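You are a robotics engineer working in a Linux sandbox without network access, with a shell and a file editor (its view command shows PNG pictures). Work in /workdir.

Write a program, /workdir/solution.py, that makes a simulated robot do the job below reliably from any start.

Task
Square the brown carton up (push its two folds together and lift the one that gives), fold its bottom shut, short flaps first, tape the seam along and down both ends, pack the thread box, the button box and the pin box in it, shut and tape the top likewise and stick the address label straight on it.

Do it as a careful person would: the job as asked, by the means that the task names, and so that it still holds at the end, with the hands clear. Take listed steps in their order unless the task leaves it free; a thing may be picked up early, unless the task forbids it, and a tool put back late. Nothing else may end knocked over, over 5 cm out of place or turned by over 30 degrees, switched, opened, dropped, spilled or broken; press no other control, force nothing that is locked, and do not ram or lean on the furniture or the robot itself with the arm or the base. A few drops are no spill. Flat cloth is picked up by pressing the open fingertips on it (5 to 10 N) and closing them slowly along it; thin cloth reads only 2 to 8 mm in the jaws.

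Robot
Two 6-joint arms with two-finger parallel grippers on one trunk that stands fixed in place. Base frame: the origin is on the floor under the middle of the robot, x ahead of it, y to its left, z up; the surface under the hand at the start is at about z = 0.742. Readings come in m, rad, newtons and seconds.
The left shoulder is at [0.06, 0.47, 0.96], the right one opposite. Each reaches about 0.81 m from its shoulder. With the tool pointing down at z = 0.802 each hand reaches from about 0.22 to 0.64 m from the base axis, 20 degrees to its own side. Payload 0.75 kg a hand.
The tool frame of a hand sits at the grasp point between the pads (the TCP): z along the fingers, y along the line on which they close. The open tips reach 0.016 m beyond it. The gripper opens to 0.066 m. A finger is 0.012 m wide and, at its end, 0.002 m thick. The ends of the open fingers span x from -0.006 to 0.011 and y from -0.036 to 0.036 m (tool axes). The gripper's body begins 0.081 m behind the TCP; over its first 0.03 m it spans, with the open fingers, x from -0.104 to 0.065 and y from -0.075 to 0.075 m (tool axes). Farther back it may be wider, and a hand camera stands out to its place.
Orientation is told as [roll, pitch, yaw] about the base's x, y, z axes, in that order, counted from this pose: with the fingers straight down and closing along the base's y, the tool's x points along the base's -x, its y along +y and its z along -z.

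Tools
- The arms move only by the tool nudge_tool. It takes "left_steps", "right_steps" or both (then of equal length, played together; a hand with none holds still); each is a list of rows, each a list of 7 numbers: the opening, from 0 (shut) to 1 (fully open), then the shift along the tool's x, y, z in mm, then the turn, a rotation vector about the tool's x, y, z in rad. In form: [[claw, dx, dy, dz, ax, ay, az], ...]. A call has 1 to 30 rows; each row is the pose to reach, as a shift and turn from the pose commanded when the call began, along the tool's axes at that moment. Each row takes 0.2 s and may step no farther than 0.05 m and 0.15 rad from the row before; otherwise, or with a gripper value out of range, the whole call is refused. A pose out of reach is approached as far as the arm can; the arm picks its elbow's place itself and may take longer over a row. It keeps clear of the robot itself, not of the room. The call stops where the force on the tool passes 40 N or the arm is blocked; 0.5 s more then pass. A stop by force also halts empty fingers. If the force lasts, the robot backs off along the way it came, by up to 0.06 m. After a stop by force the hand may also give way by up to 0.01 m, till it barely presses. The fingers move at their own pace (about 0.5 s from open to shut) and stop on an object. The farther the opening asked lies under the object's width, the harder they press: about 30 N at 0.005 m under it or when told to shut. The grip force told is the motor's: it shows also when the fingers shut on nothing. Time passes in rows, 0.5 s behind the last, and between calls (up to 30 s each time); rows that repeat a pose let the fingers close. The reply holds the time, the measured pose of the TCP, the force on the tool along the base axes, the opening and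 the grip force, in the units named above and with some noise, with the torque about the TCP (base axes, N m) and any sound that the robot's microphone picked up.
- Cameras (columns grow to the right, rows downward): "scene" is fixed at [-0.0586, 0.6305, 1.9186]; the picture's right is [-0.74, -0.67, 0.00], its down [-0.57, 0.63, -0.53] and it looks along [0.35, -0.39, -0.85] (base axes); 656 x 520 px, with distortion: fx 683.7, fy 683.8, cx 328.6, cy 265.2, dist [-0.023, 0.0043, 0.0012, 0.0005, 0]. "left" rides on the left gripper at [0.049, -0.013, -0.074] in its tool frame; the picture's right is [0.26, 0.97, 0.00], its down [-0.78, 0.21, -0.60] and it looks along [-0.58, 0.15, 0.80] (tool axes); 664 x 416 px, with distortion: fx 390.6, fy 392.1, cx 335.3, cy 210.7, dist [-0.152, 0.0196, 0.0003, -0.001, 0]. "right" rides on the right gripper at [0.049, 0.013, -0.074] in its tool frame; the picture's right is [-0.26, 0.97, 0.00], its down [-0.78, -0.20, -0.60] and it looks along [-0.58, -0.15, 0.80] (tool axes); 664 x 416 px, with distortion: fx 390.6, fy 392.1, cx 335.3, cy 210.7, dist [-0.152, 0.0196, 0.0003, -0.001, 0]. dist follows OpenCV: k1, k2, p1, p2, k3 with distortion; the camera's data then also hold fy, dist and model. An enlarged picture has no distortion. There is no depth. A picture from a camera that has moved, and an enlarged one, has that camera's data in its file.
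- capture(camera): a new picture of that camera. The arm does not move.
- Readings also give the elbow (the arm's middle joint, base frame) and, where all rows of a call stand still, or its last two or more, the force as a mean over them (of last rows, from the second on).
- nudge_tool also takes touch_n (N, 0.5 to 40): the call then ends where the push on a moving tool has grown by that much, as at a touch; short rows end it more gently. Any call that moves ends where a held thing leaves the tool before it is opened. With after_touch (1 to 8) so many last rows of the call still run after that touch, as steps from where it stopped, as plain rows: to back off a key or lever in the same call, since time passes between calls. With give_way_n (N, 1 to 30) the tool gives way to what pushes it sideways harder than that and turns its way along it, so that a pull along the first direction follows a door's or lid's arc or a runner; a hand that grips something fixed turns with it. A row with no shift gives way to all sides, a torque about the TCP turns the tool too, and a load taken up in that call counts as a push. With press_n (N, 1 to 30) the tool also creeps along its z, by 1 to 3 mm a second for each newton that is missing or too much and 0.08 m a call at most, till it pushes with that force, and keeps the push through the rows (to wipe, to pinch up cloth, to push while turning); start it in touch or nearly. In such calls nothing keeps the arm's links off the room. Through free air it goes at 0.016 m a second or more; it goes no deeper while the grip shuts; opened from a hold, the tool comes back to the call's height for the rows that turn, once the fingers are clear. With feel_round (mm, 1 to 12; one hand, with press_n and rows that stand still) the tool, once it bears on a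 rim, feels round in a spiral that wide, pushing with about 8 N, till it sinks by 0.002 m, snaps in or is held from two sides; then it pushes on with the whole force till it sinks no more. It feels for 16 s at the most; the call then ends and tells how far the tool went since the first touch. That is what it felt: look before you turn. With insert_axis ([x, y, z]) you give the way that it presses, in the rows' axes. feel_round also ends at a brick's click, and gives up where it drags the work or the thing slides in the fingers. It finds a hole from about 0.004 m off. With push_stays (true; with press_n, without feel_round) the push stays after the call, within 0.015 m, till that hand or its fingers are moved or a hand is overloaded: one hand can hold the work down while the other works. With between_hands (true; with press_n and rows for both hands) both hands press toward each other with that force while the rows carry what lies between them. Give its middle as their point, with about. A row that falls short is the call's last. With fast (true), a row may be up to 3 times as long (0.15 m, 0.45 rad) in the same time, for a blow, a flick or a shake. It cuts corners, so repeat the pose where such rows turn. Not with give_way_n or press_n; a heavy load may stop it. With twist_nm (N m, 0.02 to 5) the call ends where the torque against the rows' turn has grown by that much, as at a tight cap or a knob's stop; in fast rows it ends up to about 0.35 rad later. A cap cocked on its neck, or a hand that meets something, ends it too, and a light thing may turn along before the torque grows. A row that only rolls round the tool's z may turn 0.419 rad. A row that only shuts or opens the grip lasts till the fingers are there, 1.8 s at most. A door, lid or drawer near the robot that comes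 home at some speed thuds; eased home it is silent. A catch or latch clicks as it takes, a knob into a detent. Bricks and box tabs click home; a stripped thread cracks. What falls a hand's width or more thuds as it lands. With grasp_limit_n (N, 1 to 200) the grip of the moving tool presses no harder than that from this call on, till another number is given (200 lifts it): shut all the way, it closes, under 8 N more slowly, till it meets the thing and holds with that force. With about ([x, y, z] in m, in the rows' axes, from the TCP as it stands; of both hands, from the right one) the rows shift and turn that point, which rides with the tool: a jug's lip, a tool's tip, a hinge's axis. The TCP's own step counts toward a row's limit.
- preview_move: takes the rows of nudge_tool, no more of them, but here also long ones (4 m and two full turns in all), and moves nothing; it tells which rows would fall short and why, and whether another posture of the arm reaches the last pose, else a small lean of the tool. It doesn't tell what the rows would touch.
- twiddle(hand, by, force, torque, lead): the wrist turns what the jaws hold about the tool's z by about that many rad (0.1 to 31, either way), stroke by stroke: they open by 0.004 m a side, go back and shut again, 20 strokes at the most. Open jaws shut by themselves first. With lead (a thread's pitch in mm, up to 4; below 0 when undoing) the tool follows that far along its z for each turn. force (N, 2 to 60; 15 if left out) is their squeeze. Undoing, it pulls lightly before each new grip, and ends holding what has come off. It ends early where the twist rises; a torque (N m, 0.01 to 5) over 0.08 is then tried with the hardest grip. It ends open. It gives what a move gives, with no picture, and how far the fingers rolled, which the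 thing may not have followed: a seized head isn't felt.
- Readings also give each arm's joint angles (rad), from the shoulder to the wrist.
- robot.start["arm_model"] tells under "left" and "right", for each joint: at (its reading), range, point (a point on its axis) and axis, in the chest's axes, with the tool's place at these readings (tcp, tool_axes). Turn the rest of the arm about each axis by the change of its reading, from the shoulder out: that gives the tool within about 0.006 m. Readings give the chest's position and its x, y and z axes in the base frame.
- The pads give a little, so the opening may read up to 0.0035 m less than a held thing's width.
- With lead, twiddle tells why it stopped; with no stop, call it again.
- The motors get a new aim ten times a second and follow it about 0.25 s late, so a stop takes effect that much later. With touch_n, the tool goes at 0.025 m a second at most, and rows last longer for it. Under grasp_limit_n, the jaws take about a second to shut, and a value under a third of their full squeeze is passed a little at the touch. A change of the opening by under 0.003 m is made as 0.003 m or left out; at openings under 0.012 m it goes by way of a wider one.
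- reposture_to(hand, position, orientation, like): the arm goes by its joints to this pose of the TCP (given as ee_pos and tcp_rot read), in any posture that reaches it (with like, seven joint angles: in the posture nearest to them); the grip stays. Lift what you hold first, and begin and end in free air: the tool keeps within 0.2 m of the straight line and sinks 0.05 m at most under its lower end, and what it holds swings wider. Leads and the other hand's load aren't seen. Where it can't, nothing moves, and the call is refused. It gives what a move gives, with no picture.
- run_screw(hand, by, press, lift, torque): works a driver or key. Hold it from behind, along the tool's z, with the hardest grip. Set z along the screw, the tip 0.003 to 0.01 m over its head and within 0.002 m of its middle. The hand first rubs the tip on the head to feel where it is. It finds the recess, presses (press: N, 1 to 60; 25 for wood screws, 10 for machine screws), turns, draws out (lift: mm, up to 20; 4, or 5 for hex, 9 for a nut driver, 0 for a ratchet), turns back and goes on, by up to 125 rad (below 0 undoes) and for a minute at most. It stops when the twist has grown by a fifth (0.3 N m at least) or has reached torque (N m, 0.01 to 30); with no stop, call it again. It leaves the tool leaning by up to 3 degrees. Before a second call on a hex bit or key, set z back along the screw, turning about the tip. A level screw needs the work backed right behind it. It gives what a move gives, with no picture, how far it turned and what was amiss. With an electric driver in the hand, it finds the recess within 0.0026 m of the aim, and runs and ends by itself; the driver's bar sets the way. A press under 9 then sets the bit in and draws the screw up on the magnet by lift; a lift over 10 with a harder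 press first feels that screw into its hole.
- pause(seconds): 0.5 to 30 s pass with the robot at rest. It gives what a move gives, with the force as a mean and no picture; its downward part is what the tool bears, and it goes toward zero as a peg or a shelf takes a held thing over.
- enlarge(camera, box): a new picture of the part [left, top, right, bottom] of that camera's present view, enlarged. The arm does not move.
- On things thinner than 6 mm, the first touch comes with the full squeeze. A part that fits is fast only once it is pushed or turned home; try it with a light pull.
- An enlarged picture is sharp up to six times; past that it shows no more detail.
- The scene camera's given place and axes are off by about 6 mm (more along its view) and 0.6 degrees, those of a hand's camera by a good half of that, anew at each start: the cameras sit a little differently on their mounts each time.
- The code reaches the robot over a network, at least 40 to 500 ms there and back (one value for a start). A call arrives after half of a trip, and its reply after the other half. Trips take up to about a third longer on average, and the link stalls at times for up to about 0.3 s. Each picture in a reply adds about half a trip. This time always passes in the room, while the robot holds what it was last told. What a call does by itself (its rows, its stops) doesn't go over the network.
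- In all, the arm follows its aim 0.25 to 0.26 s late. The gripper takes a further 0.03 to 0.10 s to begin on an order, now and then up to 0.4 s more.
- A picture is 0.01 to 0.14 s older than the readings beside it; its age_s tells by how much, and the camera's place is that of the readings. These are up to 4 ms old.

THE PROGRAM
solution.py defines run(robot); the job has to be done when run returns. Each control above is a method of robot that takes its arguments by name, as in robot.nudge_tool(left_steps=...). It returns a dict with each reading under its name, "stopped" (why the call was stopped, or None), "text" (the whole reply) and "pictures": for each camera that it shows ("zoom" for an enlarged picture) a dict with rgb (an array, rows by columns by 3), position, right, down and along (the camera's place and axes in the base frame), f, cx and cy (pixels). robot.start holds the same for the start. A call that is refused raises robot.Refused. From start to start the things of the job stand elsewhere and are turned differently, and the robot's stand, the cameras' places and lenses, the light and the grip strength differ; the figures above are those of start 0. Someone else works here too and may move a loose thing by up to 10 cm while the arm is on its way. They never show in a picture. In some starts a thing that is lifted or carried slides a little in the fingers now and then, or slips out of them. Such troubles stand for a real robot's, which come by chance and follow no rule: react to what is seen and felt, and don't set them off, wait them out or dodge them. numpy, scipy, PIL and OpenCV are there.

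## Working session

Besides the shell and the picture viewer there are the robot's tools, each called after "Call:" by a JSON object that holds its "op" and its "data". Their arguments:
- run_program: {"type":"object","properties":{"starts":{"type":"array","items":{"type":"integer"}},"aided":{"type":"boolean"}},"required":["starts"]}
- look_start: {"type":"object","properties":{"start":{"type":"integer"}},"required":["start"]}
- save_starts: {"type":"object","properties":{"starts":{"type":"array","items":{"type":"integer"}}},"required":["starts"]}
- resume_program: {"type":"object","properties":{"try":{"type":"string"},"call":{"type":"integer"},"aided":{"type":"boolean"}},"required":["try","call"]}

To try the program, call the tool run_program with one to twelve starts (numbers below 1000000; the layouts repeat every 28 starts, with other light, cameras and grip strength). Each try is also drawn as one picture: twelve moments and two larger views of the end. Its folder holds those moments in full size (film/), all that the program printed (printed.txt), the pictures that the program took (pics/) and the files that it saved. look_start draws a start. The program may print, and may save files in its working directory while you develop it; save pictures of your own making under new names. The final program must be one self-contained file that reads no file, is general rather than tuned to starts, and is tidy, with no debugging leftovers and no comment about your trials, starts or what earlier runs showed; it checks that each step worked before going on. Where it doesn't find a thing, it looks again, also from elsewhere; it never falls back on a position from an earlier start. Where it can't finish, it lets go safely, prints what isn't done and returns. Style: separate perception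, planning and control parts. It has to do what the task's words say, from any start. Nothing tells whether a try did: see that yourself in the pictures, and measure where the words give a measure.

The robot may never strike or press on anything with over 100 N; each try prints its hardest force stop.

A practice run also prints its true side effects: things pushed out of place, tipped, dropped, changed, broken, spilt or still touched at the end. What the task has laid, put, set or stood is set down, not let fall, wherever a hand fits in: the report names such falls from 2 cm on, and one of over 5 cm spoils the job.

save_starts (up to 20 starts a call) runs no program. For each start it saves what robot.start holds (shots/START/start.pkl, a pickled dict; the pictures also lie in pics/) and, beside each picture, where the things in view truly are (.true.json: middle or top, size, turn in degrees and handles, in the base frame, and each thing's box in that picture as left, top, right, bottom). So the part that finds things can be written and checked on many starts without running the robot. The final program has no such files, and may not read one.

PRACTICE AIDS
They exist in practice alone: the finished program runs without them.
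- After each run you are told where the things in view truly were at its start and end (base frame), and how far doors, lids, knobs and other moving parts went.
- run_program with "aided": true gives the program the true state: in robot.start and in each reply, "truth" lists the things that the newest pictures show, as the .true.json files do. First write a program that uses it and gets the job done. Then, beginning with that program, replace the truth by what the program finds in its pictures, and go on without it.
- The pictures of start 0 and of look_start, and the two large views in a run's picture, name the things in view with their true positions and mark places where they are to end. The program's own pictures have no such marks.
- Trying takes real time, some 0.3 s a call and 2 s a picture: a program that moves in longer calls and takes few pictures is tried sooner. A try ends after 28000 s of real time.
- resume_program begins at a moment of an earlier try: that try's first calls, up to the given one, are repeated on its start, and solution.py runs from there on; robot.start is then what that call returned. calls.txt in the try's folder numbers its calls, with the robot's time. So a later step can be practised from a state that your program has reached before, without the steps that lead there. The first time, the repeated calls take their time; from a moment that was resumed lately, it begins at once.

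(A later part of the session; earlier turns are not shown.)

```bash
cd /workdir; cat src/10* src/20* src/30*
```

```text
"""Squares up a flat carton, shuts and tapes its bottom, packs it, shuts, tapes and labels it.

The file has five parts: geometry and the model of the arms, perception (pictures to the places
of things), planning (places to hand paths), control (hand paths to calls of the robot) and the
job itself, in which every step is looked at and repeated until it has worked.
Lengths are in metres, forces in newtons and angles in degrees, save joint angles and rotation
vectors, which are in radians.
"""
import itertools
from typing import NamedTuple

import cv2
import numpy as np
from scipy.optimize import least_squares
from scipy.spatial.transform import Rotation

# ======================================================================================
# Geometry
# ======================================================================================

X, Y, Z = np.eye(3)
ZERO = np.zeros(3)
LEVEL = np.eye(3)
HOME = (ZERO, LEVEL)
DOWN = np.diag([-1.0, 1.0, -1.0])


class Trouble(Exception):
    """A step did not go as it should."""


def vec(*parts):
    return np.array(parts, float)


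def norm(v):
    return np.linalg.norm(v, axis=-1)


def unit(v):
    return v / np.maximum(norm(v), 1e-12)[..., None]


def dot(a, b):
    return np.einsum("...i,...i->...", a, b)


def turned(R, v):
    return np.einsum("...ij,...j->...i", R, v)


def rot(vector):
    return cv2.Rodrigues(np.asarray(vector, float))[0]


def rotvec(R):
    return Rotation.from_matrix(R).as_rotvec()


def about(axis, angle):
    """Rotations by angles in radians about the coordinate axis with this index."""
    i, j = (axis + 1) % 3, (axis + 2) % 3
    R = np.zeros(np.shape(angle) + (3, 3))
    R[..., axis, axis] = 1
    R[..., i, i] = R[..., j, j] = np.cos(angle)
    R[..., j, i] = np.sin(angle)
    R[..., i, j] = -R[..., j, i]
    return R


def turn(axis, degrees):
    return rot(np.radians(degrees) * axis)


def heading(v):
    return np.degrees(np.arctan2(v[1], v[0]))


def slope(v):
    return np.degrees(np.arcsin(np.clip(v[2] / norm(v), -1, 1)))


def blend(a, b, degrees):
    """The direction that lies so many degrees from a toward b, which is square to a."""
    return np.cos(np.radians(degrees)) * a + np.sin(np.radians(degrees)) * b


def bearing(degrees):
    return blend(X, Y, degrees)


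def wrap(angle, period=360.0):
    return (angle + period / 2) % period - period / 2


def axes_from(z, y):
    z = unit(z)
    y = unit(y - z * (y @ z))
    return np.column_stack([np.cross(y, z), y, z])


def aimed(toward, tilt, roll=0.0):
    """Tool axes that lean from straight down by tilt, the tips toward a heading."""
    return turn(Z, toward) @ turn(Y, -tilt) @ DOWN @ turn(Z, roll)


def ramp(x, start, end):
    return np.clip((x - start) / (end - start), 0, 1)


class Block(NamedTuple):
    """An obstacle."""
    centre: np.ndarray
    half: np.ndarray
    axes: np.ndarray = LEVEL

    def distance(self, points):
        beyond = np.abs((points - self.centre) @ self.axes) - self.half
        return norm(np.maximum(beyond, 0)) + np.minimum(beyond.max(-1), 0)


class Goal(NamedTuple):
    """A pose of a hand with its opening and the force it is to exert; None keeps what is."""
    p: np.ndarray = None
    R: np.ndarray = None
    grip: float = None
    push: np.ndarray = None

    def by(self, shift=ZERO, **changes):
        return self._replace(p=self.p + shift, **changes)


def between(a, b, share):
    return b._replace(p=a.p + share * (b.p - a.p), R=a.R @ rot(share * rotvec(a.R.T @ b.R)))
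# ======================================================================================
# Model of the arms
# ======================================================================================

SIDES = LEFT, RIGHT = "left", "right"
OTHER = {LEFT: RIGHT, RIGHT: LEFT}
SHOULDER = {LEFT: vec(0.06, 0.47, 0.96), RIGHT: vec(0.06, -0.47, 0.96)}
UPPER_ARM, FOREARM, HAND_LENGTH, UPPER_ARM_BEND = 0.3058, 0.3, 0.2, 0.196
JOINT_LOW = vec(-1.9, -1.815, 0.1, -3.05, -1.83, -3.05)
JOINT_HIGH = vec(1.9, 1.2217, 3.1, 3.05, 2.199, 3.05)
JOINT_WEIGHT = vec(0.5, 0.5, 0.4, 0.2, 0.25, 0.12)
JOINT_STIFFNESS = vec(75, 330, 400, 75, 165, 25)
JOINT_FRICTION = vec(0.003, 0.0037, 0.0037, 0.004, 0.004, 0.004)
JOINT_DRAG = vec(0.15, 0.5, 0.4, 0.1, 0.15, 0.1)
NEUTRAL = vec(0, 0, 1.5, 0, 1, 0)
TIP = 0.016
JAW = 0.066
CAMERA_PLACE = {LEFT: vec(0.049, -0.013, -0.074), RIGHT: vec(0.049, 0.013, -0.074)}
CAMERA_AXES = {LEFT: axes_from(vec(-0.58, 0.15, 0.8), vec(-0.78, 0.21, -0.6)),
               RIGHT: axes_from(vec(-0.58, -0.15, 0.8), vec(-0.78, -0.2, -0.6))}


class Chain:
    """Where the links of an arm are at joint angles q, of shape (..., 6)."""

    def __init__(self, side, q):
        self.side = side
        self.base = about(2, q[..., 0])
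        self.fore = self.base @ about(1, q[..., 1] + q[..., 2])
        self.rolled = self.fore @ about(2, q[..., 3])
        self.R = self.rolled @ about(1, q[..., 4]) @ about(2, q[..., 5])
        upper = self.base @ about(1, q[..., 1] + UPPER_ARM_BEND)
        self.elbow = SHOULDER[side] + UPPER_ARM * upper[..., 2]
        self.wrist = self.elbow + FOREARM * self.fore[..., 2]
        self.p = self.wrist + HAND_LENGTH * self.R[..., 2]
        self.shoulder = np.broadcast_to(SHOULDER[side], self.p.shape)

    def torques(self, point, force):
        """Joint torques that a force at a point of the hand amounts to."""
        axes = (self.base[..., 2], self.base[..., 1], self.base[..., 1], self.fore[..., 2],
                self.rolled[..., 1], self.R[..., 2])
        pivots = (self.shoulder, self.shoulder, self.elbow, self.wrist, self.wrist, self.wrist)
        return np.stack([dot(a, np.cross(point - o, force)) for a, o in zip(axes, pivots)], -1)

    def weight_torques(self, load, load_centre):
        masses = ((0.79, self.shoulder + 0.69 * (self.elbow - self.shoulder), 2),
                  (0.73, self.elbow + 0.62 * (self.wrist - self.elbow), 4),
                  (0.705, self.wrist + self.R @ vec(-0.008, 0, 0.1), 6),
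                  (load, self.p + self.R @ load_centre, 6))
        return sum(self.torques(centre, -9.81 * mass * Z) * (np.arange(6) < joints)
                   for mass, centre, joints in masses)

    def balls(self, grip, cargo=None):
        """Centres and radii of balls that cover the hand, what it carries and the forearm."""
        hand = hand_balls(self.side, grip)
        if cargo is not None:
            hand = np.vstack([hand, cargo])
        along = np.linspace(0, 0.85, 7)[:, None]
        forearm = self.elbow[..., None, :] + along * (self.wrist - self.elbow)[..., None, :]
        centres = self.p[..., None, :] + hand[:, :3] @ np.swapaxes(self.R, -1, -2)
        return np.concatenate([centres, forearm], -2), np.r_[hand[:, 3], np.full(7, 0.036)]

    def silhouette(self, grip):
        """Balls that cover the whole arm, for telling where it may show in a picture."""
        centres, radii = self.balls(grip)
        along = np.linspace(0, 1, 6)[:, None]
        foot = (self.shoulder - 0.08 * Z)[..., None, :]
        upper = foot + along * (self.elbow[..., None, :] - foot)
        return np.concatenate([centres, upper], -2), np.r_[radii, np.linspace(0.1, 0.055, 6)]


def hand_balls(side, grip):
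    finger = ((0.003, 0.001, 0.011, 0.006), (0.002, 0.003, -0.002, 0.01),
              (0.002, 0.005, -0.018, 0.014), (0.001, 0.008, -0.038, 0.02),
              (0.0, 0.008, -0.06, 0.024))
    return np.array(
        [(x, sign * (JAW / 2 * grip + y), z, r) for sign in (-1, 1) for x, y, z, r in finger]
        + [(x, y, -0.093, 0.019) for x in (-0.016, 0.017) for y in np.linspace(-0.062, 0.062, 5)]
        + [(0.05, CAMERA_PLACE[side][1], -0.082, 0.019), (-0.096, 0, -0.116, 0.031),
           (-0.056, 0, -0.11, 0.025)]
        + [(0, 0, z, 0.042) for z in (-0.135, -0.168, -0.2)])


def posture(side, p, R):
    """Joint angles for tool poses, with the wrist bent forward; NaN where out of reach."""
    wrist = p - HAND_LENGTH * R[..., 2] - SHOULDER[side]
    azimuth = np.arctan2(wrist[..., 1], wrist[..., 0])
    out, up, span = norm(wrist[..., :2]), wrist[..., 2], norm(wrist)
    cosine = (UPPER_ARM ** 2 + span ** 2 - FOREARM ** 2) / (2 * UPPER_ARM * span)
    upper = np.arctan2(out, up) - np.arccos(np.where(np.abs(cosine) < 1, cosine, np.nan))
    fore = np.arctan2(out - UPPER_ARM * np.sin(upper), up - UPPER_ARM * np.cos(upper))
    M = np.swapaxes(about(2, azimuth) @ about(1, fore), -1, -2) @ R
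    elbow = (fore - upper) % (2 * np.pi)
    return np.stack([azimuth, upper - UPPER_ARM_BEND, elbow + UPPER_ARM_BEND,
                     np.arctan2(M[..., 1, 2], M[..., 0, 2]),
                     np.arccos(np.clip(M[..., 2, 2], -1, 1)),
                     np.arctan2(M[..., 2, 1], -M[..., 2, 0])], -1)


def nearest_form(q, near):
    """Of the joint angles that give the same tool pose as q, those nearest to near."""
    flipped = q * vec(1, 1, 1, 1, -1, 1) + vec(0, 0, 0, np.pi, 0, np.pi)
    a, b = wrap(q - near, 2 * np.pi), wrap(flipped - near, 2 * np.pi)
    return near + np.where((np.abs(b).sum(-1) < np.abs(a).sum(-1))[..., None], b, a)


def joint_path(side, p, R, start=None):
    """Unbroken joint angles for the poses along the last leading axis of p and R."""
    q = posture(side, p, R)
    previous = q[..., 0, :] if start is None else start
    for i in range(q.shape[-2]):
        previous = q[..., i, :] = nearest_form(q[..., i, :], previous)
    return q


def joint_room(q):
    """Distance in radians from the nearest joint limit; negative where out of reach."""
    return np.nan_to_num(np.minimum(q - JOINT_LOW, JOINT_HIGH - q).min(-1), nan=-1.0)


def joint_distance(a, b):
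    return norm((a - b) * JOINT_WEIGHT)


def tips_at(point, R, grip=None, push=None):
    return Goal(point - TIP * R[:, 2], R, grip, push)


def within_reach(side, point, R, offset=TIP * Z, reach=0.583):
    """Leans R about the tool point at offset, which lies at point, until the arm reaches."""
    for _ in range(60):
        back = -R @ (offset + HAND_LENGTH * Z)
        wrist = point + back - SHOULDER[side]
        if norm(wrist) <= reach:
            break
        R = rot(0.015 * unit(np.cross(wrist, back))) @ R
    return R
# ======================================================================================
# Perception: pictures, and the fitting of shapes to them
# ======================================================================================

class View:
    """A picture with the place of its camera, and the colour of each pixel by name.

    Colours are judged against that of the table. Dark pixels near the given balls are taken
    for the robot and count neither for nor against a fit.
    """

    def __init__(self, picture, balls, table_colour=None, pose=None):
        self.position, self.axes = pose or camera_pose(picture)
        self.focal = vec(picture["f"], picture.get("fy", picture["f"]))
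        self.centre = vec(picture["cx"], picture["cy"])
        self.lens = picture["dist"] if picture.get("dist") is not None else np.zeros(5)
        self.rgb = cv2.GaussianBlur(picture["rgb"].astype(np.float32), (0, 0), 0.8)
        self.size = np.array(self.rgb.shape[1::-1])
        logs = np.log(self.rgb + 8)
        self.table_colour = self._table_colour(logs) if table_colour is None else table_colour
        red, green, blue = np.moveaxis(logs - self.table_colour.astype(np.float32), -1, 0)
        clipped = self.rgb[..., 0] > 248
        red = np.where(clipped, np.maximum(red, (green - 0.42 * blue) / 0.58), red)
        self.light = (red + green + blue) / 3
        self.warmth = red - blue
        self.hue = green - red + 0.42 * self.warmth
        self.hidden = self._robot_pixels(*balls)
        self._colours = {}

    def _table_colour(self, logs):
        x, y = np.meshgrid(np.linspace(0.33, 0.6, 40), np.linspace(-0.55, 0.55, 120))
        pixels = self.project(np.stack([x, y, np.full_like(x, TABLE_Z)], -1).reshape(-1, 3))
        pixels = pixels[self.shows(pixels)].astype(int)
        samples = logs[pixels[:, 1], pixels[:, 0]] if len(pixels) > 200 else logs.reshape(-1, 3)
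        light = samples.sum(1)
        return np.median(samples[light >= np.percentile(light, 75)], 0)

    def _robot_pixels(self, centres, radii):
        near = np.zeros(self.light.shape, np.uint8)
        depths = self.depth(centres)
        for pixel, depth, radius in zip(self.project(centres), depths, radii):
            if depth > 0.01:
                size = self.focal[0] * (radius + 0.012) / depth
                cv2.circle(near, tuple(int(v) for v in pixel), int(size), 1, -1)
        grey = (self.light < -0.45) & (self.warmth < -0.08) | (self.light < -1.1) & (
            self.warmth < 0.15)
        robot = (near & grey & (np.abs(self.hue) < 0.15) & (self.warmth > -0.5)).astype(np.uint8)
        robot = cv2.morphologyEx(robot, cv2.MORPH_OPEN, np.ones((3, 3), np.uint8))
        return cv2.dilate(robot, np.ones((5, 5), np.uint8)).astype(np.float32)

    def colour(self, name):
        """How surely each pixel has this colour, from 0 to 1."""
        if name not in self._colours:
            sure = COLOURS[name](self.light, self.warmth, self.hue)
            self._colours[name] = sure.astype(np.float32)
        return self._colours[name]

    def depth(self, points):
        return (points - self.position) @ self.axes[:, 2]

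    def project(self, points, pose=None):
        position, axes = pose or (self.position, self.axes)
        local = (points - position) @ axes
        depth = np.maximum(local[..., 2], 0.002)
        x, y = local[..., 0] / depth, local[..., 1] / depth
        k1, k2, p1, p2, _ = self.lens
        r = np.minimum(x * x + y * y, 2.0)
        scale = 1 + k1 * r + k2 * r * r
        return np.stack([x * scale + 2 * p1 * x * y + p2 * (r + 2 * x * x),
                         y * scale + 2 * p2 * x * y + p1 * (r + 2 * y * y)],
                        -1) * self.focal + self.centre

    def shows(self, pixels):
        return ((pixels > 2) & (pixels < self.size - 3)).all(-1)

    def read(self, image, pixels, outside=0.0):
        """Values of an image at a two-dimensional array of pixel positions."""
        if pixels.size == 0:
            return np.zeros(pixels.shape[:-1] + image.shape[2:], np.float32)
        return cv2.remap(image, np.clip(pixels, -9, 9000).astype(np.float32), None,
                         cv2.INTER_LINEAR, borderMode=cv2.BORDER_CONSTANT, borderValue=outside)

    def clear(self, pixels):
        return self.read(self.hidden, pixels, 1.0) < 0.1


def camera_pose(picture):
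    return (np.array(picture["position"], float),
            axes_from(np.array(picture["along"], float), np.array(picture["down"], float)))


def untinted(hue, width=0.1):
    return ramp(np.abs(hue), width + 0.1, width)


COLOURS = {
    "card": lambda light, warmth, hue: (ramp(warmth, 0.15, 0.27) * ramp(warmth, 1.05, 0.8)
                                        * untinted(hue)),
    "tape": lambda light, warmth, hue: ramp(warmth, 0.55, 0.75) * untinted(hue, 0.17),
< truncated lines 371-416 >
...   for i, side in enumerate(sides):
                j = (i + 1) % len(low)
                for a, b, other in ((low[i], low[j], -Z), (high[i], high[j], Z),
                                    (low[i], high[i], sides[i - 1])):
                    count = round(norm(b - a) / spacing) if solid.colour else 0
                    rows += [(index, a + (b - a) * (k + 0.5) / count, unit(b - a), side, other)
                             for k in range(count)]
        self.owner, self.points, self.tangents, self.face_a, self.face_b = map(
            np.array, zip(*rows))


class Thing:
    """A shape at a place, with the angles of its joints."""

    def __init__(self, shape, p, R, joints=()):
        self.shape, self.p, self.R, self.joints = shape, p, R, np.array(joints, float)
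        if shape.links:
            axes, places = shape.links(self.joints)
        else:
            axes, places = np.tile(LEVEL, (len(shape.solids), 1, 1)), np.zeros((1, 3))
        self.axes = R @ axes
        self.places = np.broadcast_to(p + places @ R.T, (len(axes), 3))

    def at(self, p=None, R=None, joints=None):
        return type(self)(self.shape, self.p if p is None else p, self.R if R is None else R,
                          self.joints if joints is None else joints)

    def changed(self, change):
        """Shifted by change[:3], turned by change[3:6] and with change[6:] added to the joints."""
        return self.at(self.p + change[:3], rot(np.radians(change[3:6])) @ self.R,
                       self.joints + change[6:])

    def carried(self, before, after):
        """Where it gets to when a frame that holds it goes from one pose to another."""
        R = after[1] @ before[1].T
        return self.at(after[0] + R @ (self.p - before[0]), R @ self.R)

    def point(self, local):
        return self.p + self.R @ local

    def edge_points(self, indices):
        owner = self.shape.owner[indices]
        return self.places[owner] + turned(self.axes[owner], self.shape.points[indices])

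    def corners(self, index):
        solid = self.shape.solids[index]
        local = np.vstack([np.c_[solid.polygon, np.full(len(solid.polygon), z)]
                           for z in (solid.low, solid.high)])
        return self.places[index] + local @ self.axes[index].T

    def blocks(self):
        blocks = []
        for solid, axes, place in zip(self.shape.solids, self.axes, self.places):
            low, high = np.r_[solid.polygon.min(0), solid.low], np.r_[solid.polygon.max(0),
                                                                      solid.high]
            blocks.append(Block(place + axes @ (low + high) / 2, (high - low) / 2, axes))
        return blocks

    def hit(self, origin, directions):
        """How far each ray goes until it meets the thing, and which solid it meets."""
        normals = self.shape.normals @ np.swapaxes(self.axes, 1, 2)
        gaps = self.shape.offsets - dot(normals, (origin - self.places)[:, None])
        rates = (normals.reshape(-1, 3) @ directions.T).reshape(*gaps.shape, -1)
        times = gaps[..., None] / np.where(rates == 0, 1e-12, rates)
        enter = np.where(rates < 0, times, 0).max(1)
        leave = np.where(rates >= 0, times, np.inf).min(1)
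        lengths = np.where(enter < leave, enter, np.inf)
        return lengths.min(0), lengths.argmin(0)


class Outline:
    """The edge points of a thing that a view should show, with their outward normals in it.

    A point is free where another colour lies behind it; elsewhere only shading marks it.
    """

    def __init__(self, thing, view, others=()):
        shape, axes = thing.shape, thing.axes[thing.shape.owner]
        points = thing.edge_points(slice(None))
        rays = unit(points - view.position)
        a, b = turned(axes, shape.face_a), turned(axes, shape.face_b)
        index = np.flatnonzero((dot(a, rays) * dot(b, rays) < 0) & view.shows(
            view.project(points)) & (view.depth(points) > 0.03))
        points, rays, axes = points[index], rays[index], axes[index]
        across = np.cross(turned(axes, shape.tangents[index]), rays)
        outward = unit(across) * np.sign(dot(across, (a + b)[index]))[:, None]
        distance, colours = norm(points - view.position), shape.colours[shape.owner[index]]
        probes = np.vstack([rays, unit(points + 0.003 * outward - view.position)])
        seen = (points[:, 2] > TABLE_Z - 0.004) & (norm(across) > 0.3)
        nearest, free, flush = np.full(len(index), np.inf), np.ones_like(seen), ~seen
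        for body in (thing, *others):
            (ahead, beside), (_, solid) = (np.split(v, 2) for v in body.hit(view.position, probes))
            seen &= (ahead > distance - 0.002) & (beside > distance - 0.02)
            closer = beside < nearest
            nearest = np.minimum(nearest, beside)
            free = np.where(closer, body.shape.colours[solid] != colours, free)
            level = np.abs(dot(body.axes[solid][:, :, 2], axes[:, :, 2])) > 0.85
            flush = np.where(closer, level & (beside < distance + 0.009), flush)
        keep = seen & (free | ~flush)
        self.view, self.index, self.free = view, index[keep], free[keep]
        self.points, self.colours = points[keep], colours[keep]
        self.pixels = view.project(self.points)
        along = view.project(self.points + 0.001 * np.cross(outward, rays)[keep]) - self.pixels
        step = view.project(self.points + 0.001 * outward[keep]) - self.pixels
        normals = unit(along[:, ::-1] * vec(1, -1))
        self.normals = normals * np.sign(dot(normals, step))[:, None]
        self.scale = 1000 * np.abs(dot(self.normals, step))

    def _profile(self, offsets):
        """Pixels along the normals, and how surely each has its edge point's own colour."""
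        pixels = self.pixels[:, None] + offsets[..., None] * self.normals[:, None]
        own = np.zeros(pixels.shape[:2], np.float32)
        for colour in set(self.colours):
            rows = self.colours == colour
            own[rows] = self.view.read(self.view.colour(colour), pixels[rows])
        return pixels, own

    def evidence(self, width):
        """For each point that is not hidden: whether an edge lies within width, from -1 to 1."""
        pixels, own = self._profile(np.maximum(width * self.scale, 2.0)[:, None] * vec(-1, 1))
        light = self.view.read(self.view.light, pixels)
        shading = own[:, 0] * ramp(np.abs(light[:, 0] - light[:, 1]), 0.03, 0.15)
        value = np.where(self.free, np.maximum(own[:, 0] - own[:, 1], 0.5 * shading
                                               - (own[:, 1] > own[:, 0] + 0.5)), shading)
        return value[self.view.clear(pixels).all(1)]

    def matches(self, reach):
        """The likeliest edge within reach of each point: its pixel and its weight."""
        limits = np.maximum(reach * self.scale, 2.0)
        span = int(min(limits.max(initial=2), 90)) + 4
        steps = np.arange(-span, span + 1.0)
        pixels, own = self._profile(steps[None])
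        rgb = self.view.read(self.view.rgb, pixels)
        clear = self.view.clear(pixels)
        change = norm(rgb[:, 2:] - rgb[:, :-2])
        strength = change[:, 2:-2] / (norm(rgb[:, 3:-3]) + 60)
        inside, outside = own[:, :-6], own[:, 6:]
        likely = np.where(self.free[:, None], np.maximum(inside - outside, 0.15 * inside), inside)
        peak = (change[:, 2:-2] >= change[:, 1:-3]) & (change[:, 2:-2] > change[:, 3:-1])
        offsets = steps[3:-3] / limits[:, None]
        merit = likely * ramp(strength, 0.015, 0.12) * (
            peak & clear[:, :-6] & clear[:, 6:] & (np.abs(offsets) <= 1))
        best = (merit * np.sqrt(strength) * np.exp(-offsets ** 2)).argmax(1)
        rows = np.arange(len(best))
        before, here, after = (change[rows, best + k] for k in (1, 2, 3))
        shift = np.clip((after - before) / np.maximum(4 * here - 2 * before - 2 * after, 1e-6),
                        -0.5, 0.5)
        found = self.pixels + (steps[3:-3][best] + shift)[:, None] * self.normals
        return found, merit[rows, best]


def evidence(thing, views, width, others=()):
    return np.concatenate([Outline(thing, view, others).evidence(width) for view in views])


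def score(thing, views, width, others=()):
    return (evidence(thing, views, width, others) - 0.3).sum()


def agreement(thing, views, others=(), least=15):
    """The share of the thing's outline that the views bear out."""
    values = evidence(thing, views, 0.003, others)
    return values.sum() / max(len(values), least)


def robust_step(misses, slopes, weights, x, rounds=8):
    """The change of x that best cancels the misses, outliers aside, and keeps x near zero."""
    step = np.zeros(len(x))
    for _ in range(rounds):
        trusted = slopes.T * (weights / (1 + (misses + slopes @ step) ** 2))
        step = np.linalg.solve(trusted @ slopes + np.eye(len(x)), -trusted @ misses - x)
    return step


def refine(thing, views, spread, others=(), reaches=(0.012, 0.008, 0.005, 0.003, 0.002)):
    """Moves a thing until its outline lies on the edges in the views.

    spread tells for each entry of a change how far the thing may be off, where 0 holds it; or
    it lists whole changes by which the thing may be off.
    """
    steps = np.diag(spread)[np.flatnonzero(spread)] if np.ndim(spread) == 1 else np.array(spread)
    x = np.zeros(len(steps))
    for reach in reaches:
        now = thing.changed(x @ steps)
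        outlines = [Outline(now, view, others) for view in views]
        found, weights = zip(*(outline.matches(reach) for outline in outlines))

        def misses(body):
            return np.concatenate([
                dot(o.view.project(body.edge_points(o.index)) - pixels, o.normals) / o.scale
                for o, pixels in zip(outlines, found)]) / (reach / 3)

        start = misses(now)
        slopes = np.array([misses(thing.changed((x + 0.01 * e) @ steps)) - start
                           for e in np.eye(len(x))]).T / 0.01
        x = x + robust_step(start, slopes, 0.5 * np.concatenate(weights), x)
    return thing.changed(x @ steps)


def sweep(thing, views, entry, amounts, width, others=()):
    """The thing changed in one entry by the best of the amounts, if that is clearly better."""
    change = np.eye(6 + len(thing.joints))[entry]
    trials = [thing.changed(amount * change) for amount in amounts]
    return max([thing] + trials,
               key=lambda trial: score(trial, views, width, others) + 4 * (trial is thing))


def fill(image, corners, value):
    cv2.fillConvexPoly(image, cv2.convexHull(np.round(corners).astype(np.int32)), value)


def covered(view, pixels, colour, things):
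    """Whether things that are known account for this colour at the pixels."""
    mask = np.zeros(view.light.shape, np.uint8)
    for thing in things:
        for index in np.flatnonzero(thing.shape.colours == colour):
            corners = thing.corners(index)
            if view.depth(corners).min() > 0.02:
                fill(mask, view.project(np.linspace(corners, np.roll(corners, 1, 0), 8)
                                        .reshape(-1, 3)), 1)
    return view.read(cv2.dilate(mask, np.ones((5, 5), np.uint8)), pixels) > 0


def sightings(thing, views, region, turns, others=(), count=5, cell=0.004):
    """Where in a region of the table the thing may lie, turned by any of turns, best first.

    Each of its colours is mapped as from above and matched with bands along its borders.
    """
    margin, (x0, x1, y0, y1) = 0.24, region
    xs, ys = np.arange(x0 - margin, x1 + margin, cell), np.arange(y0 - margin, y1 + margin, cell)
    half = int(margin / cell)
    tops = [block.centre[2] + np.abs(block.axes[2]) @ block.half for block in thing.blocks()]
    maps = {}
    for colour in set(thing.shape.colours) - {""}:
        height = np.mean(np.array(tops)[thing.shape.colours == colour])
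        grid = np.stack(np.meshgrid(xs, ys, [height], indexing="ij"), -1)[:, :, 0]
        total, seen = 0.0, 0.5
        for view in views:
            pixels = view.project(grid)
            clear = view.clear(pixels) & ~covered(view, pixels, colour, others)
            total = total + clear * (view.read(view.colour(colour), pixels) - 0.3)
            seen = seen + clear
        maps[colour] = (total / seen).astype(np.float32)
    found = []
    for angle in turns:
        trial = thing.at(R=turn(Z, angle) @ thing.R)
        plan = np.full((2 * half + 1,) * 2, 255, np.uint8)
        for index in np.argsort(tops):
            if thing.shape.colours[index] in maps:
                corners = (trial.corners(index) - trial.p)[:, 1::-1] / cell + half
                fill(plan, corners, list(maps).index(thing.shape.colours[index]))
        votes = 0.0
        for number, colour_map in enumerate(maps.values()):
            mask, band = (plan == number).astype(np.uint8), np.ones((9, 9), np.uint8)
            pattern = 2.0 * mask - cv2.erode(mask, band) - cv2.dilate(mask, band)
            votes = votes + cv2.matchTemplate(colour_map, pattern.astype(np.float32), cv2.TM_CCORR)
        for _ in range(2):
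            i, j = np.unravel_index(votes.argmax(), votes.shape)
            found.append((votes[i, j], angle, trial.at(p=vec(xs[i + half], ys[j + half],
                                                             thing.p[2]))))
            votes[max(i - 10, 0):i + 11, max(j - 10, 0):j + 11] = -np.inf
    best = []
    for _, angle, trial in sorted(found, key=lambda entry: -entry[0]):
        if all(norm(trial.p - other.p) > 0.025 or abs(wrap(angle - other_angle)) > 25
               for other_angle, other in best):
            best.append((angle, trial))
    return [trial for _, trial in best[:count]]


def silhouette_matches(thing, middle, view, colour, turns, reach, count=3):
    """The thing, turned about middle and slid by up to reach, where its silhouette fits best."""
    colours = (view.colour(colour) - 0.4) * (1 - view.hidden)
    slopes = np.array([view.project(middle + 0.01 * axis) - view.project(middle) for axis in (X, Y)]).T / 0.01
    span = int(reach * norm(slopes).max())
    padded = cv2.copyMakeBorder(colours, *[span] * 4, cv2.BORDER_CONSTANT, value=0)
    found = []
    for angle in turns:
        trial = thing.carried((middle, LEVEL), (middle, turn(Z, angle)))
        mask = np.zeros(colours.shape, np.uint8)
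        for index in range(len(trial.axes)):
            fill(mask, view.project(trial.corners(index)), 1)
        band = np.ones((2 * int(0.012 * norm(slopes).max()) + 1,) * 2, np.uint8)
        pattern = 2.0 * mask - cv2.erode(mask, band) - cv2.dilate(mask, band)
        votes = cv2.matchTemplate(padded, pattern.astype(np.float32), cv2.TM_CCORR)
        row, column = np.unravel_index(votes.argmax(), votes.shape)
        shift = np.linalg.solve(slopes, vec(column, row) - span)
        found.append((votes[row, column], trial.at(trial.p + np.r_[shift, 0])))
    return [trial for _, trial in sorted(found, key=lambda entry: -entry[0])[:count]]
```

```bash
cd /workdir; sed -n 95,150p src/30_vision.py; cat src/35* src/40*
```

```text
COLOURS = {
    "card": lambda light, warmth, hue: (ramp(warmth, 0.15, 0.27) * ramp(warmth, 1.05, 0.8)
                                        * untinted(hue)),
    "tape": lambda light, warmth, hue: ramp(warmth, 0.55, 0.75) * untinted(hue, 0.17),
    "red": lambda light, warmth, hue: ramp(hue, -0.08, -0.2) * ramp(warmth, -0.05, 0.1),
    "purple": lambda light, warmth, hue: ramp(hue, -0.08, -0.2) * ramp(warmth, 0.05, -0.1),
    "green": lambda light, warmth, hue: ramp(hue, 0.08, 0.2),
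    "blue": lambda light, warmth, hue: ramp(warmth, -0.42, -0.58) * untinted(hue, 0.15),
    "white": lambda light, warmth, hue: (ramp(warmth, 0.03, -0.1) * ramp(light, -0.6, -0.35)
                                         * untinted(hue)),
    "dark": lambda light, warmth, hue: (ramp(light, -0.45, -0.75) * ramp(warmth, 0.1, -0.05)
                                        * ramp(warmth, -0.6, -0.45) * untinted(hue)),
}


class Solid(NamedTuple):
    """A convex prism: a counter-clockwise polygon between two heights."""
    polygon: np.ndarray
    low: float
    high: float
    colour: str


def slab(x, y, z, colour):
    return Solid(np.array([(x[0], y[0]), (x[1], y[0]), (x[1], y[1]), (x[0], y[1])]), *z, colour)


def disc(centre, radius, z, colour, corners=24):
    angles = np.arange(corners) * 2 * np.pi / corners
    radius *= 2 / (1 + np.cos(np.pi / corners))
    return Solid(centre + radius * np.c_[np.cos(angles), np.sin(angles)], *z, colour)


class Shape:
    """Solids with points along their edges; links maps joint angles to the solids' frames."""

    def __init__(self, solids, spacing=0.008, links=None):
        self.solids, self.links = solids, links
        self.colours = np.array([solid.colour for solid in solids])
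        faces = max(len(solid.polygon) for solid in solids) + 2
        self.normals = np.zeros((len(solids), faces, 3))
        self.offsets = np.ones((len(solids), faces))
        rows = []
        for index, solid in enumerate(solids):
            low = np.c_[solid.polygon, np.full(len(solid.polygon), solid.low)]
            high = low + (solid.high - solid.low) * Z
            sides = unit(np.cross(np.roll(low, -1, 0) - low, Z))
            self.normals[index, :len(low) + 2] = np.vstack([sides, Z, -Z])
            self.offsets[index, :len(low) + 2] = np.r_[dot(sides, low), solid.high, -solid.low]
            for i, side in enumerate(sides):
                j = (i + 1) % len(low)
                for a, b, other in ((low[i], low[j], -Z), (high[i], high[j], Z),
                                    (low[i], high[i], sides[i - 1])):
                    count = round(norm(b - a) / spacing) if solid.colour else 0
                    rows += [(index, a + (b - a) * (k + 0.5) / count, unit(b - a), side, other)
# ======================================================================================
# Perception: the things of the job
# ======================================================================================

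TABLE_Z, MAT_Z = 0.74, 0.742
MAT_HALF, MAT_TINT = vec(0.145, 0.19), vec(-0.385, 0.37)
MAT_SHAPE = Shape([slab(*np.outer(MAT_HALF, (-1, 1)), (-0.0005, 0), "green")], 0.006)
POSTER_SHAPE = Shape([slab((0, 0.305), (-0.215, 0.215), (-0.003, 0), "white")], 0.01)

LENGTH, WIDTH, HEIGHT, FLAP, CARD = 0.2, 0.14, 0.096, 0.0712, 0.0034
SHORT_FLAP_DROP = 0.004
FRONT, FAR_END, BACK, NEAR_END = range(4)
UPPER, LOWER = 1, 5
SHORT_FLAPS, LONG_FLAPS = (UPPER + FAR_END, UPPER + NEAR_END), (UPPER + FRONT, UPPER + BACK)


def carton_links(joints):
    """Frames of the walls, upper and lower flaps: x along the wall, z out of the carton."""
    side = WIDTH * blend(X, Y, joints[0])
    corners = np.array([ZERO, LENGTH * X, LENGTH * X + side, side]) - LENGTH / 2 * X
    along = unit(np.roll(corners, -1, 0) - corners)
    out = np.cross(along, Z)
    walls = np.stack([along, np.tile(Z, (4, 1)), out], -1)
    middles = (corners + np.roll(corners, -1, 0)) / 2 + CARD / 2 * out
    hinges = (HEIGHT / 2 - SHORT_FLAP_DROP * vec(0, 1, 0, 1))[:, None] * Z
    upper = walls @ about(0, -np.radians(joints[UPPER:UPPER + 4]))
    lower = walls @ about(2, np.pi) @ about(0, -np.radians(joints[LOWER:LOWER + 4]))
    return np.vstack([walls, upper, lower]), np.vstack([middles, middles + hinges,
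                                                        middles - hinges])


def carton_shape():
    card = (-CARD / 2, CARD / 2)
    long_wall = slab((-LENGTH / 2, LENGTH / 2), (-HEIGHT / 2, HEIGHT / 2), card, "card")
    low = HEIGHT / 2 - SHORT_FLAP_DROP
    short_wall = slab((-WIDTH / 2, WIDTH / 2), (-low, low), card, "card")
    long_flap = slab((-LENGTH / 2, LENGTH / 2), (0, FLAP), card, "card")
    short_flap = slab((0.004 - WIDTH / 2, WIDTH / 2 - 0.004), (0, FLAP), card, "card")
    return Shape([long_wall, short_wall] * 2 + [long_flap, short_flap] * 4, 0.01, carton_links)


CARTON_SHAPE = carton_shape()


class Carton(Thing):
    """The carton. Its frame lies on the inside of the front wall: u along it, v into the carton
    and w toward the upper flaps. Its joints are the angle between the walls, then how far each
    upper and each lower flap is folded in."""

    @property
    def u(self):
        return self.R[:, 0]

    @property
    def v(self):
        return self.R[:, 1]

    @property
    def corner_angle(self):
        return self.joints[0]

    @property
    def is_rigid(self):
        """Whether it stands on its taped bottom."""
        return bool(self.joints[LOWER] > 45)

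    @property
    def centre(self):
        return self.p + WIDTH / 2 * blend(self.u, self.v, self.corner_angle)

    @property
    def top(self):
        return self.centre + HEIGHT / 2 * self.R[:, 2]

    def with_joints(self, first, *angles):
        joints = self.joints.copy()
        joints[first:first + len(angles)] = angles
        return self.at(joints=joints)


def apart(a, b):
    """How far two places of the carton are from each other, at its ends."""
    return norm(a.centre - b.centre) + LENGTH / 2 * norm(a.u - b.u)


def lying_carton(x, y, yaw, corner_angle=2.0):
    R = turn(Z, yaw) @ turn(X, 90)
    return Carton(CARTON_SHAPE, vec(x, y, MAT_Z + CARD), R, [corner_angle] + [0] * 8)


def standing_carton(centre, yaw, upper=(0, 0, 0, 0), lower_shut=False):
    R = turn(Z, yaw)
    height = MAT_Z + HEIGHT / 2 + (CARD / 2 if lower_shut else FLAP)
    p = vec(centre[0], centre[1], height) - WIDTH / 2 * R[:, 1]
    return Carton(CARTON_SHAPE, p, R, [90, *upper] + [90 * lower_shut] * 4)


def box_shape(length, width, height, colour):
    return Shape([slab((-length / 2, length / 2), (-width / 2, width / 2),
                       (-height / 2, height / 2), colour)], 0.005)


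BOX_SIZES = {"thread box": vec(0.105, 0.052, 0.034), "button box": vec(0.082, 0.048, 0.032),
             "pin box": vec(0.072, 0.044, 0.026)}
BOX_SHAPES = {name: box_shape(*size, colour)
              for (name, size), colour in zip(BOX_SIZES.items(), ("green", "purple", "red"))}

# The gun's frame: origin in the middle of the roll, x toward the roller, z along the roll's axis.
ROLLER, ROLLER_RADIUS = vec(0.104, -0.058, 0), 0.0125
HANDLE_WIDTH, GUN_MASS = 0.02, 0.45
GUN_Z = TABLE_Z + 0.029
GUN_SHAPE = Shape([
    disc(vec(0, 0), 0.055, (-0.024, 0.024), "tape"),
    disc(vec(0, 0), 0.037, (0.024, 0.025), "blue"),
    slab((-0.191, -0.06), (-0.0355, -0.0145), (-0.0155, 0.0155), "blue"),
    disc(ROLLER[:2], ROLLER_RADIUS, (-0.024, 0.024), "tape", 12),
    Solid(np.array([(0.0485, 0.023), (0.0925, -0.064), (0.0935, -0.0635), (0.0495, 0.0235)]),
          -0.024, 0.024, "tape"),
    Solid(np.array([(0.0945, -0.0335), (0.112, -0.05), (0.113, -0.049), (0.0955, -0.0325)]),
          -0.024, 0.024, "tape"),
    Solid(np.array([(-0.075, -0.04), (0.1, -0.066), (0.115, -0.055), (0.1, -0.03), (0, 0.015),
                    (-0.075, 0.015)]), -0.029, -0.027, ""),
], 0.006)

# The label's frame: x from the end that is free on the feeder to the other end.
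LABEL_LENGTH, LABEL_WIDTH, LABEL_Z = 0.1, 0.062, TABLE_Z + 0.0755
LABEL_SOLID = slab((-LABEL_LENGTH / 2, LABEL_LENGTH / 2), (-LABEL_WIDTH / 2, LABEL_WIDTH / 2),
                   (-0.0003, 0), "white")
FEEDER_SOLID = slab((-0.016, 0.091), (-0.059, 0.059), (TABLE_Z - LABEL_Z, -0.0005), "dark")
LABEL_SHAPE = Shape([LABEL_SOLID], 0.004)
FEEDER_SHAPE = Shape([FEEDER_SOLID, LABEL_SOLID], 0.005)
BARE_FEEDER_SHAPE = Shape([FEEDER_SOLID], 0.005)


class Kind(NamedTuple):
    """A thing that lies loose on the table, and how well its outline must agree with pictures."""
    model: Thing
    radius: float
    period: int
    least: float


CARTON, GUN, FEEDER, LABEL = "carton", "tape gun", "label feeder", "label"
KINDS = {CARTON: Kind(lying_carton(0, 0, 0), 0.22, 360, 0.55),
         GUN: Kind(Thing(GUN_SHAPE, GUN_Z * Z, LEVEL), 0.17, 360, 0.42),
         FEEDER: Kind(Thing(FEEDER_SHAPE, LABEL_Z * Z, LEVEL), 0.11, 360, 0.42),
         **{name: Kind(Thing(BOX_SHAPES[name], (TABLE_Z + size[2] / 2) * Z, LEVEL), 0.07, 180, 0.55)
            for name, size in BOX_SIZES.items()}}


def on_table(thing):
    return np.r_[0.02, 0.02, 0, 0, 0, 10, np.zeros(len(thing.joints))]


def in_hand(hand_pose, slides, swings):
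    """How far a held thing may have slid along and swung about each of the tool's axes."""
    p, R = hand_pose

    def spread(thing):
        return ([np.r_[slide * axis, ZERO] for slide, axis in zip(slides, R.T)]
                + [swing * np.r_[np.radians(np.cross(axis, thing.p - p)), axis]
                   for swing, axis in zip(swings, R.T)])
    return spread


def best_fit(trials, views, others=(), spread=on_table):
    """Refines each trial; gives the best and its agreement with the views."""
    fits = [refine(trial, views, spread(trial), others) for trial in trials]
    best = max(fits, key=lambda fit: score(fit, views, 0.002, others))
    return best, agreement(best, views, others)


def find(kind, views, region, others=()):
    """A thing's best place in a region of the table, and its agreement with the views."""
    trials = sightings(kind.model, views, region, np.arange(0, kind.period, 10), others)
    return best_fit(trials, views, others)


def box_extent(name, box):
    """Length, width and height of a box as it lies."""
    length, width, height = BOX_SIZES[name]
    return vec(length, width, height) if abs(box.R[2, 2]) > 0.7 else vec(length, height, width)


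def on_its_side(name):
    model = KINDS[name].model.at((TABLE_Z + BOX_SIZES[name][1] / 2) * Z, turn(X, 90))
    return KINDS[name]._replace(model=model)


def share_in_carton(carton, name, views):
    """How much of a box's top the views show inside the open carton, at the most."""
    size, colour = BOX_SIZES[name], BOX_SHAPES[name].colours[0]
    along, across = np.meshgrid(np.arange(-0.095, 0.096, 0.005), np.arange(-0.065, 0.066, 0.005))
    points = carton.centre + np.stack([along, across, np.full_like(along, -0.012)], -1) @ carton.R.T
    return max(view.read(view.colour(colour), view.project(points)).sum()
               for view in views) * 0.005 ** 2 / (size[0] * size[1])


def tape_marks(carton, views):
    """By how much the middle is warmer in colour than the sides: up the near end, along the seam
    and down the far end. NaN where no view shows it."""
    end = LENGTH / 2 + CARD
    stations = ([(-end, z, -X) for z in (-0.024, -0.012)]
                + [(x, CARD / 2, Z) for x in np.linspace(-0.085, 0.085, 6)]
                + [(end, z, X) for z in (-0.012, -0.024)])
    marks = np.full(len(stations), np.nan)
    for view, (index, (x, z, out)) in itertools.product(views, enumerate(stations)):
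        points = carton.top + np.array([(x, y, z) for y in (-0.05, -0.04, -0.009, 0.009, 0.04, 0.05)]) @ carton.R.T
        pixels = view.project(points[None])
        if unit(view.position - points[2]) @ carton.R @ out > 0.25 and view.clear(pixels).all():
            warmth = view.read(view.warmth, pixels)[0]
            marks[index] = np.fmax(marks[index], warmth[2:4].min() - np.median(warmth[[0, 1, 4, 5]]))
    return marks


def slit_darkness(carton, views):
    """How much darker the views are where the slits between the flat carton's flaps should be."""
    across = WIDTH - LENGTH / 2 - 0.002 + np.linspace(-0.012, 0.012, 13)
    points = np.array([[carton.point(vec(s, 0.006, sign * w)) for s in across]
                       for sign in (-1, 1) for w in np.linspace(0.06, 0.11, 6)])
    total = 0.0
    for view in views:
        pixels = view.project(points)
        light = view.read(view.light, pixels)[view.clear(pixels).all(1)]
        total += np.clip(light[:, [0, -1]].min(1) - light[:, 3:-3].min(1), 0, 0.4).sum()
    return total


def right_way_round(carton, views):
    """The flat carton looks the same when turned by half a turn, save for its slits."""
    other = carton.at(carton.p + WIDTH * carton.u, turn(Z, 180) @ carton.R)
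    return max((carton, other), key=lambda trial: slit_darkness(trial, views))


def fit_carton(carton, views, others, loose=()):
    """Fits the carton's place, and its joints; those named in loose may be at any angle."""
    spread = np.r_[0.01, 0.01, 0, 0, 0, 5, 4, [5] * 4, [0] * 4]
    carton = refine(carton, views, spread, others, (0.02, 0.012, 0.008))
    for joint in loose:
        angles = np.arange(5, 130, 8) if joint == 0 else np.arange(-46, 91, 8)
        carton = sweep(carton, views, 6 + joint, angles - carton.joints[joint], 0.004, others)
    return refine(carton, views, spread, others, (0.008, 0.005, 0.003, 0.002))


def track_carton(guesses, views, others, loose=()):
    """The carton as the views show it, and its agreement; the first view is the scene's."""
    fits = [fit_carton(guesses[0], views, others, loose)]
    if agreement(fits[0], views, others) < 0.5:
        fits += [fit_carton(trial, views, others, loose) for guess in guesses
                 for trial in silhouette_matches(guess, guess.centre, views[0], "card", range(-50, 51, 10), 0.13)]
    best = max(fits, key=lambda fit: score(fit, views, 0.003, others))
    return best, agreement(best, views, others)


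def search_carton(guesses, view, others):
    """The carton wherever one view shows it, standing or lying like one of the guesses."""
    best = fit_carton(guesses[0], [view], others)
    if agreement(best, [view], others) < 0.45:
        fits = [fit_carton(near, [view], others) for guess in guesses
                for far in silhouette_matches(guess, guess.centre, view, "card", range(-90, 90, 12), 0.3)
                for near in silhouette_matches(far, far.centre, view, "card", range(-24, 25, 8), 0.06, 1)]
        best = max([best] + fits, key=lambda fit: score(fit, [view], 0.003, others))
    return best, agreement(best, [view], others, 60)


def fit_held_gun(gun, hand_pose, views, others):
    """The gun as it hangs in the fingers, about whose closing line it may have swung."""
    p, R = hand_pose
    trials = [gun.carried((p, LEVEL), (p, turn(R[:, 1], swing))) for swing in (0, -8, 8, -18, 18)]
    return best_fit(trials, views, others, in_hand(hand_pose, (0.004, 0.001, 0.004), (0.7, 4, 0.7)))


def fit_held_label(label, hand_pose, views, others):
    """The label as it lies between the pads, were it not to droop; and its agreement."""
    tips = (hand_pose[0] + TIP * hand_pose[1][:, 2], hand_pose[1])
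    across, normal = label.R[:, 1], label.R[:, 2]
    trials = [label.carried((tips[0], LEVEL), (tips[0], turn(across, droop) @ turn(normal, skew)))
              for droop in (0, 10, 22) for skew in (0, -10, 10)]
    seen, fit = best_fit(trials, views, others, in_hand(tips, (0.004, 0.001, 0.004), (6, 6, 1)))
    flat = rot(np.cross(seen.R[:, 2], normal))
    return seen.carried((tips[0], LEVEL), (tips[0], flat)), fit


def find_poster(mat, view):
    """The poster that leans behind the mat, or None."""
    trials = [Thing(POSTER_SHAPE, mat.p + vec(x, y, 0), turn(Z, yaw) @ turn(Y, -60))
              for x in np.arange(0.16, 0.42, 0.02) for y in np.arange(-0.175, 0.18, 0.035)
              for yaw in range(-12, 13, 6)]
    trials.sort(key=lambda trial: -score(trial, [view], 0.012))
    fits = [refine(trial, [view], (0.02, 0.02, 0, 0, 0, 5), reaches=(0.03, 0.02, 0.012, 0.006))
            for trial in trials[:4]]
    best = max(fits, key=lambda fit: score(fit, [view], 0.005))
    return best if evidence(best, [view], 0.006).sum() > 25 else None
# ======================================================================================
# Perception: calibration of the arms and cameras on the cutting mat
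# ======================================================================================

def corrected(side, q, offsets, pose):
    """Where a frame on the hand, read as pose at joint angles q, is if they lack the offsets."""
    both = Chain(side, np.array([q, q + offsets]))
    R = both.R[1] @ both.R[0].T
    return both.p[1] + R @ (pose[0] - both.p[0]), R @ pose[1]


class Shot(NamedTuple):
    """A picture as it came, with the joint readings of its hand and the balls of both arms."""
    camera: str
    picture: dict
    q: np.ndarray
    balls: tuple


class Calibration:
    """The errors of the joint readings and of the cameras' mounts, and the place of the mat."""

    HAND_SPREAD = np.r_[0.003, 0.003, 0.005, [0.005] * 3, 0.008, 0.008, 0.008, 0.03, 0.03, 0.06]
    SPREAD = np.r_[HAND_SPREAD, HAND_SPREAD, 0.006, 0.006, 0.01, [0.01] * 3, 0.03, 0.03, 0.03]
    FIRST = {LEFT: 0, RIGHT: 12, "scene": 24}

    def __init__(self, mat):
        self.rough_mat = mat
        self.errors = np.zeros(len(self.SPREAD))
        self.table_colours = {}

    @property
    def mat(self):
        x, y, yaw = self.errors[30:]
        return self.rough_mat.changed(vec(x, y, 0, 0, 0, np.degrees(yaw)))

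    def offsets(self, side):
        return self.errors[self.FIRST[side] + 6:][:6].copy()

    def pose(self, shot):
        position, axes = camera_pose(shot.picture)
        mount = self.errors[self.FIRST[shot.camera]:][:6]
        pose = position + axes @ mount[:3], axes @ rot(mount[3:])
        if shot.camera == "scene":
            return pose
        return corrected(shot.camera, shot.q, self.offsets(shot.camera), pose)

    def view(self, shot):
        return View(shot.picture, shot.balls, self.table_colours.get(shot.camera), self.pose(shot))

    def balance_colours(self, shots):
        """Takes the table's colour for each camera such that the mat gets its proper tint."""
        for camera in self.FIRST:
            own = [shot for shot in shots if shot.camera == camera]
            self.table_colours[camera] = np.median([self.view(s).table_colour for s in own], 0)
            tints = np.vstack([np.c_[view.warmth[view.hue > 0.2], view.hue[view.hue > 0.2]]
                               for view in map(self.view, own)])
            if len(tints):
                self.table_colours[camera] += np.linalg.solve(
                    [(1, 0, -1), (-0.58, 1, -0.42), (1, 1, 1)],
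                    np.r_[np.median(tints, 0) - MAT_TINT, 0])

    def fit(self, shots):
        """Fits all errors to the mat's edges in the shots; returns the shots that bear it out."""
        self.balance_colours(shots)
        views = [self.view(shot) for shot in shots]
        seen = [refine(self.mat, [view], (0.03, 0.03, 0.01, 2, 2, 5),
                       reaches=(0.05, 0.03, 0.015, 0.008, 0.004)) for view in views]
        for reach, slack in ((0.004, 3.0), (0.006, 1.5), (0.003, 0.7)):
            outlines = [Outline(mat, view) for mat, view in zip(seen, views)]
            misses = self._solve(shots, outlines, reach, slack)
            seen = [self.mat] * len(shots)
            for shot, view in zip(shots, views):
                view.position, view.axes = self.pose(shot)
        return [shot for shot, miss in zip(shots, misses) if (np.abs(miss) < 1.2).sum() >= 40]

    def _solve(self, shots, outlines, reach, slack):
        edges = []
        for outline in outlines:
            found, weight = outline.matches(reach)
            keep = weight > 0.4
            edges.append((outline.index[keep], found[keep], outline.normals[keep]))

        def misses(x):
            self.errors = x * self.SPREAD
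            mat = self.mat
            return [dot(outline.view.project(mat.edge_points(index), self.pose(shot)) - found, n)
                    for shot, outline, (index, found, n) in zip(shots, outlines, edges)]

        x = self.errors / self.SPREAD
        for scale in (4 * slack, slack):
            start = np.concatenate(misses(x))
            slopes = np.array([np.concatenate(misses(x + 0.01 * e)) - start
                               for e in np.eye(len(x))]).T / 0.01
            x = x + robust_step(start / scale, slopes / scale, 0.1, x, rounds=25)
        return misses(x)
```

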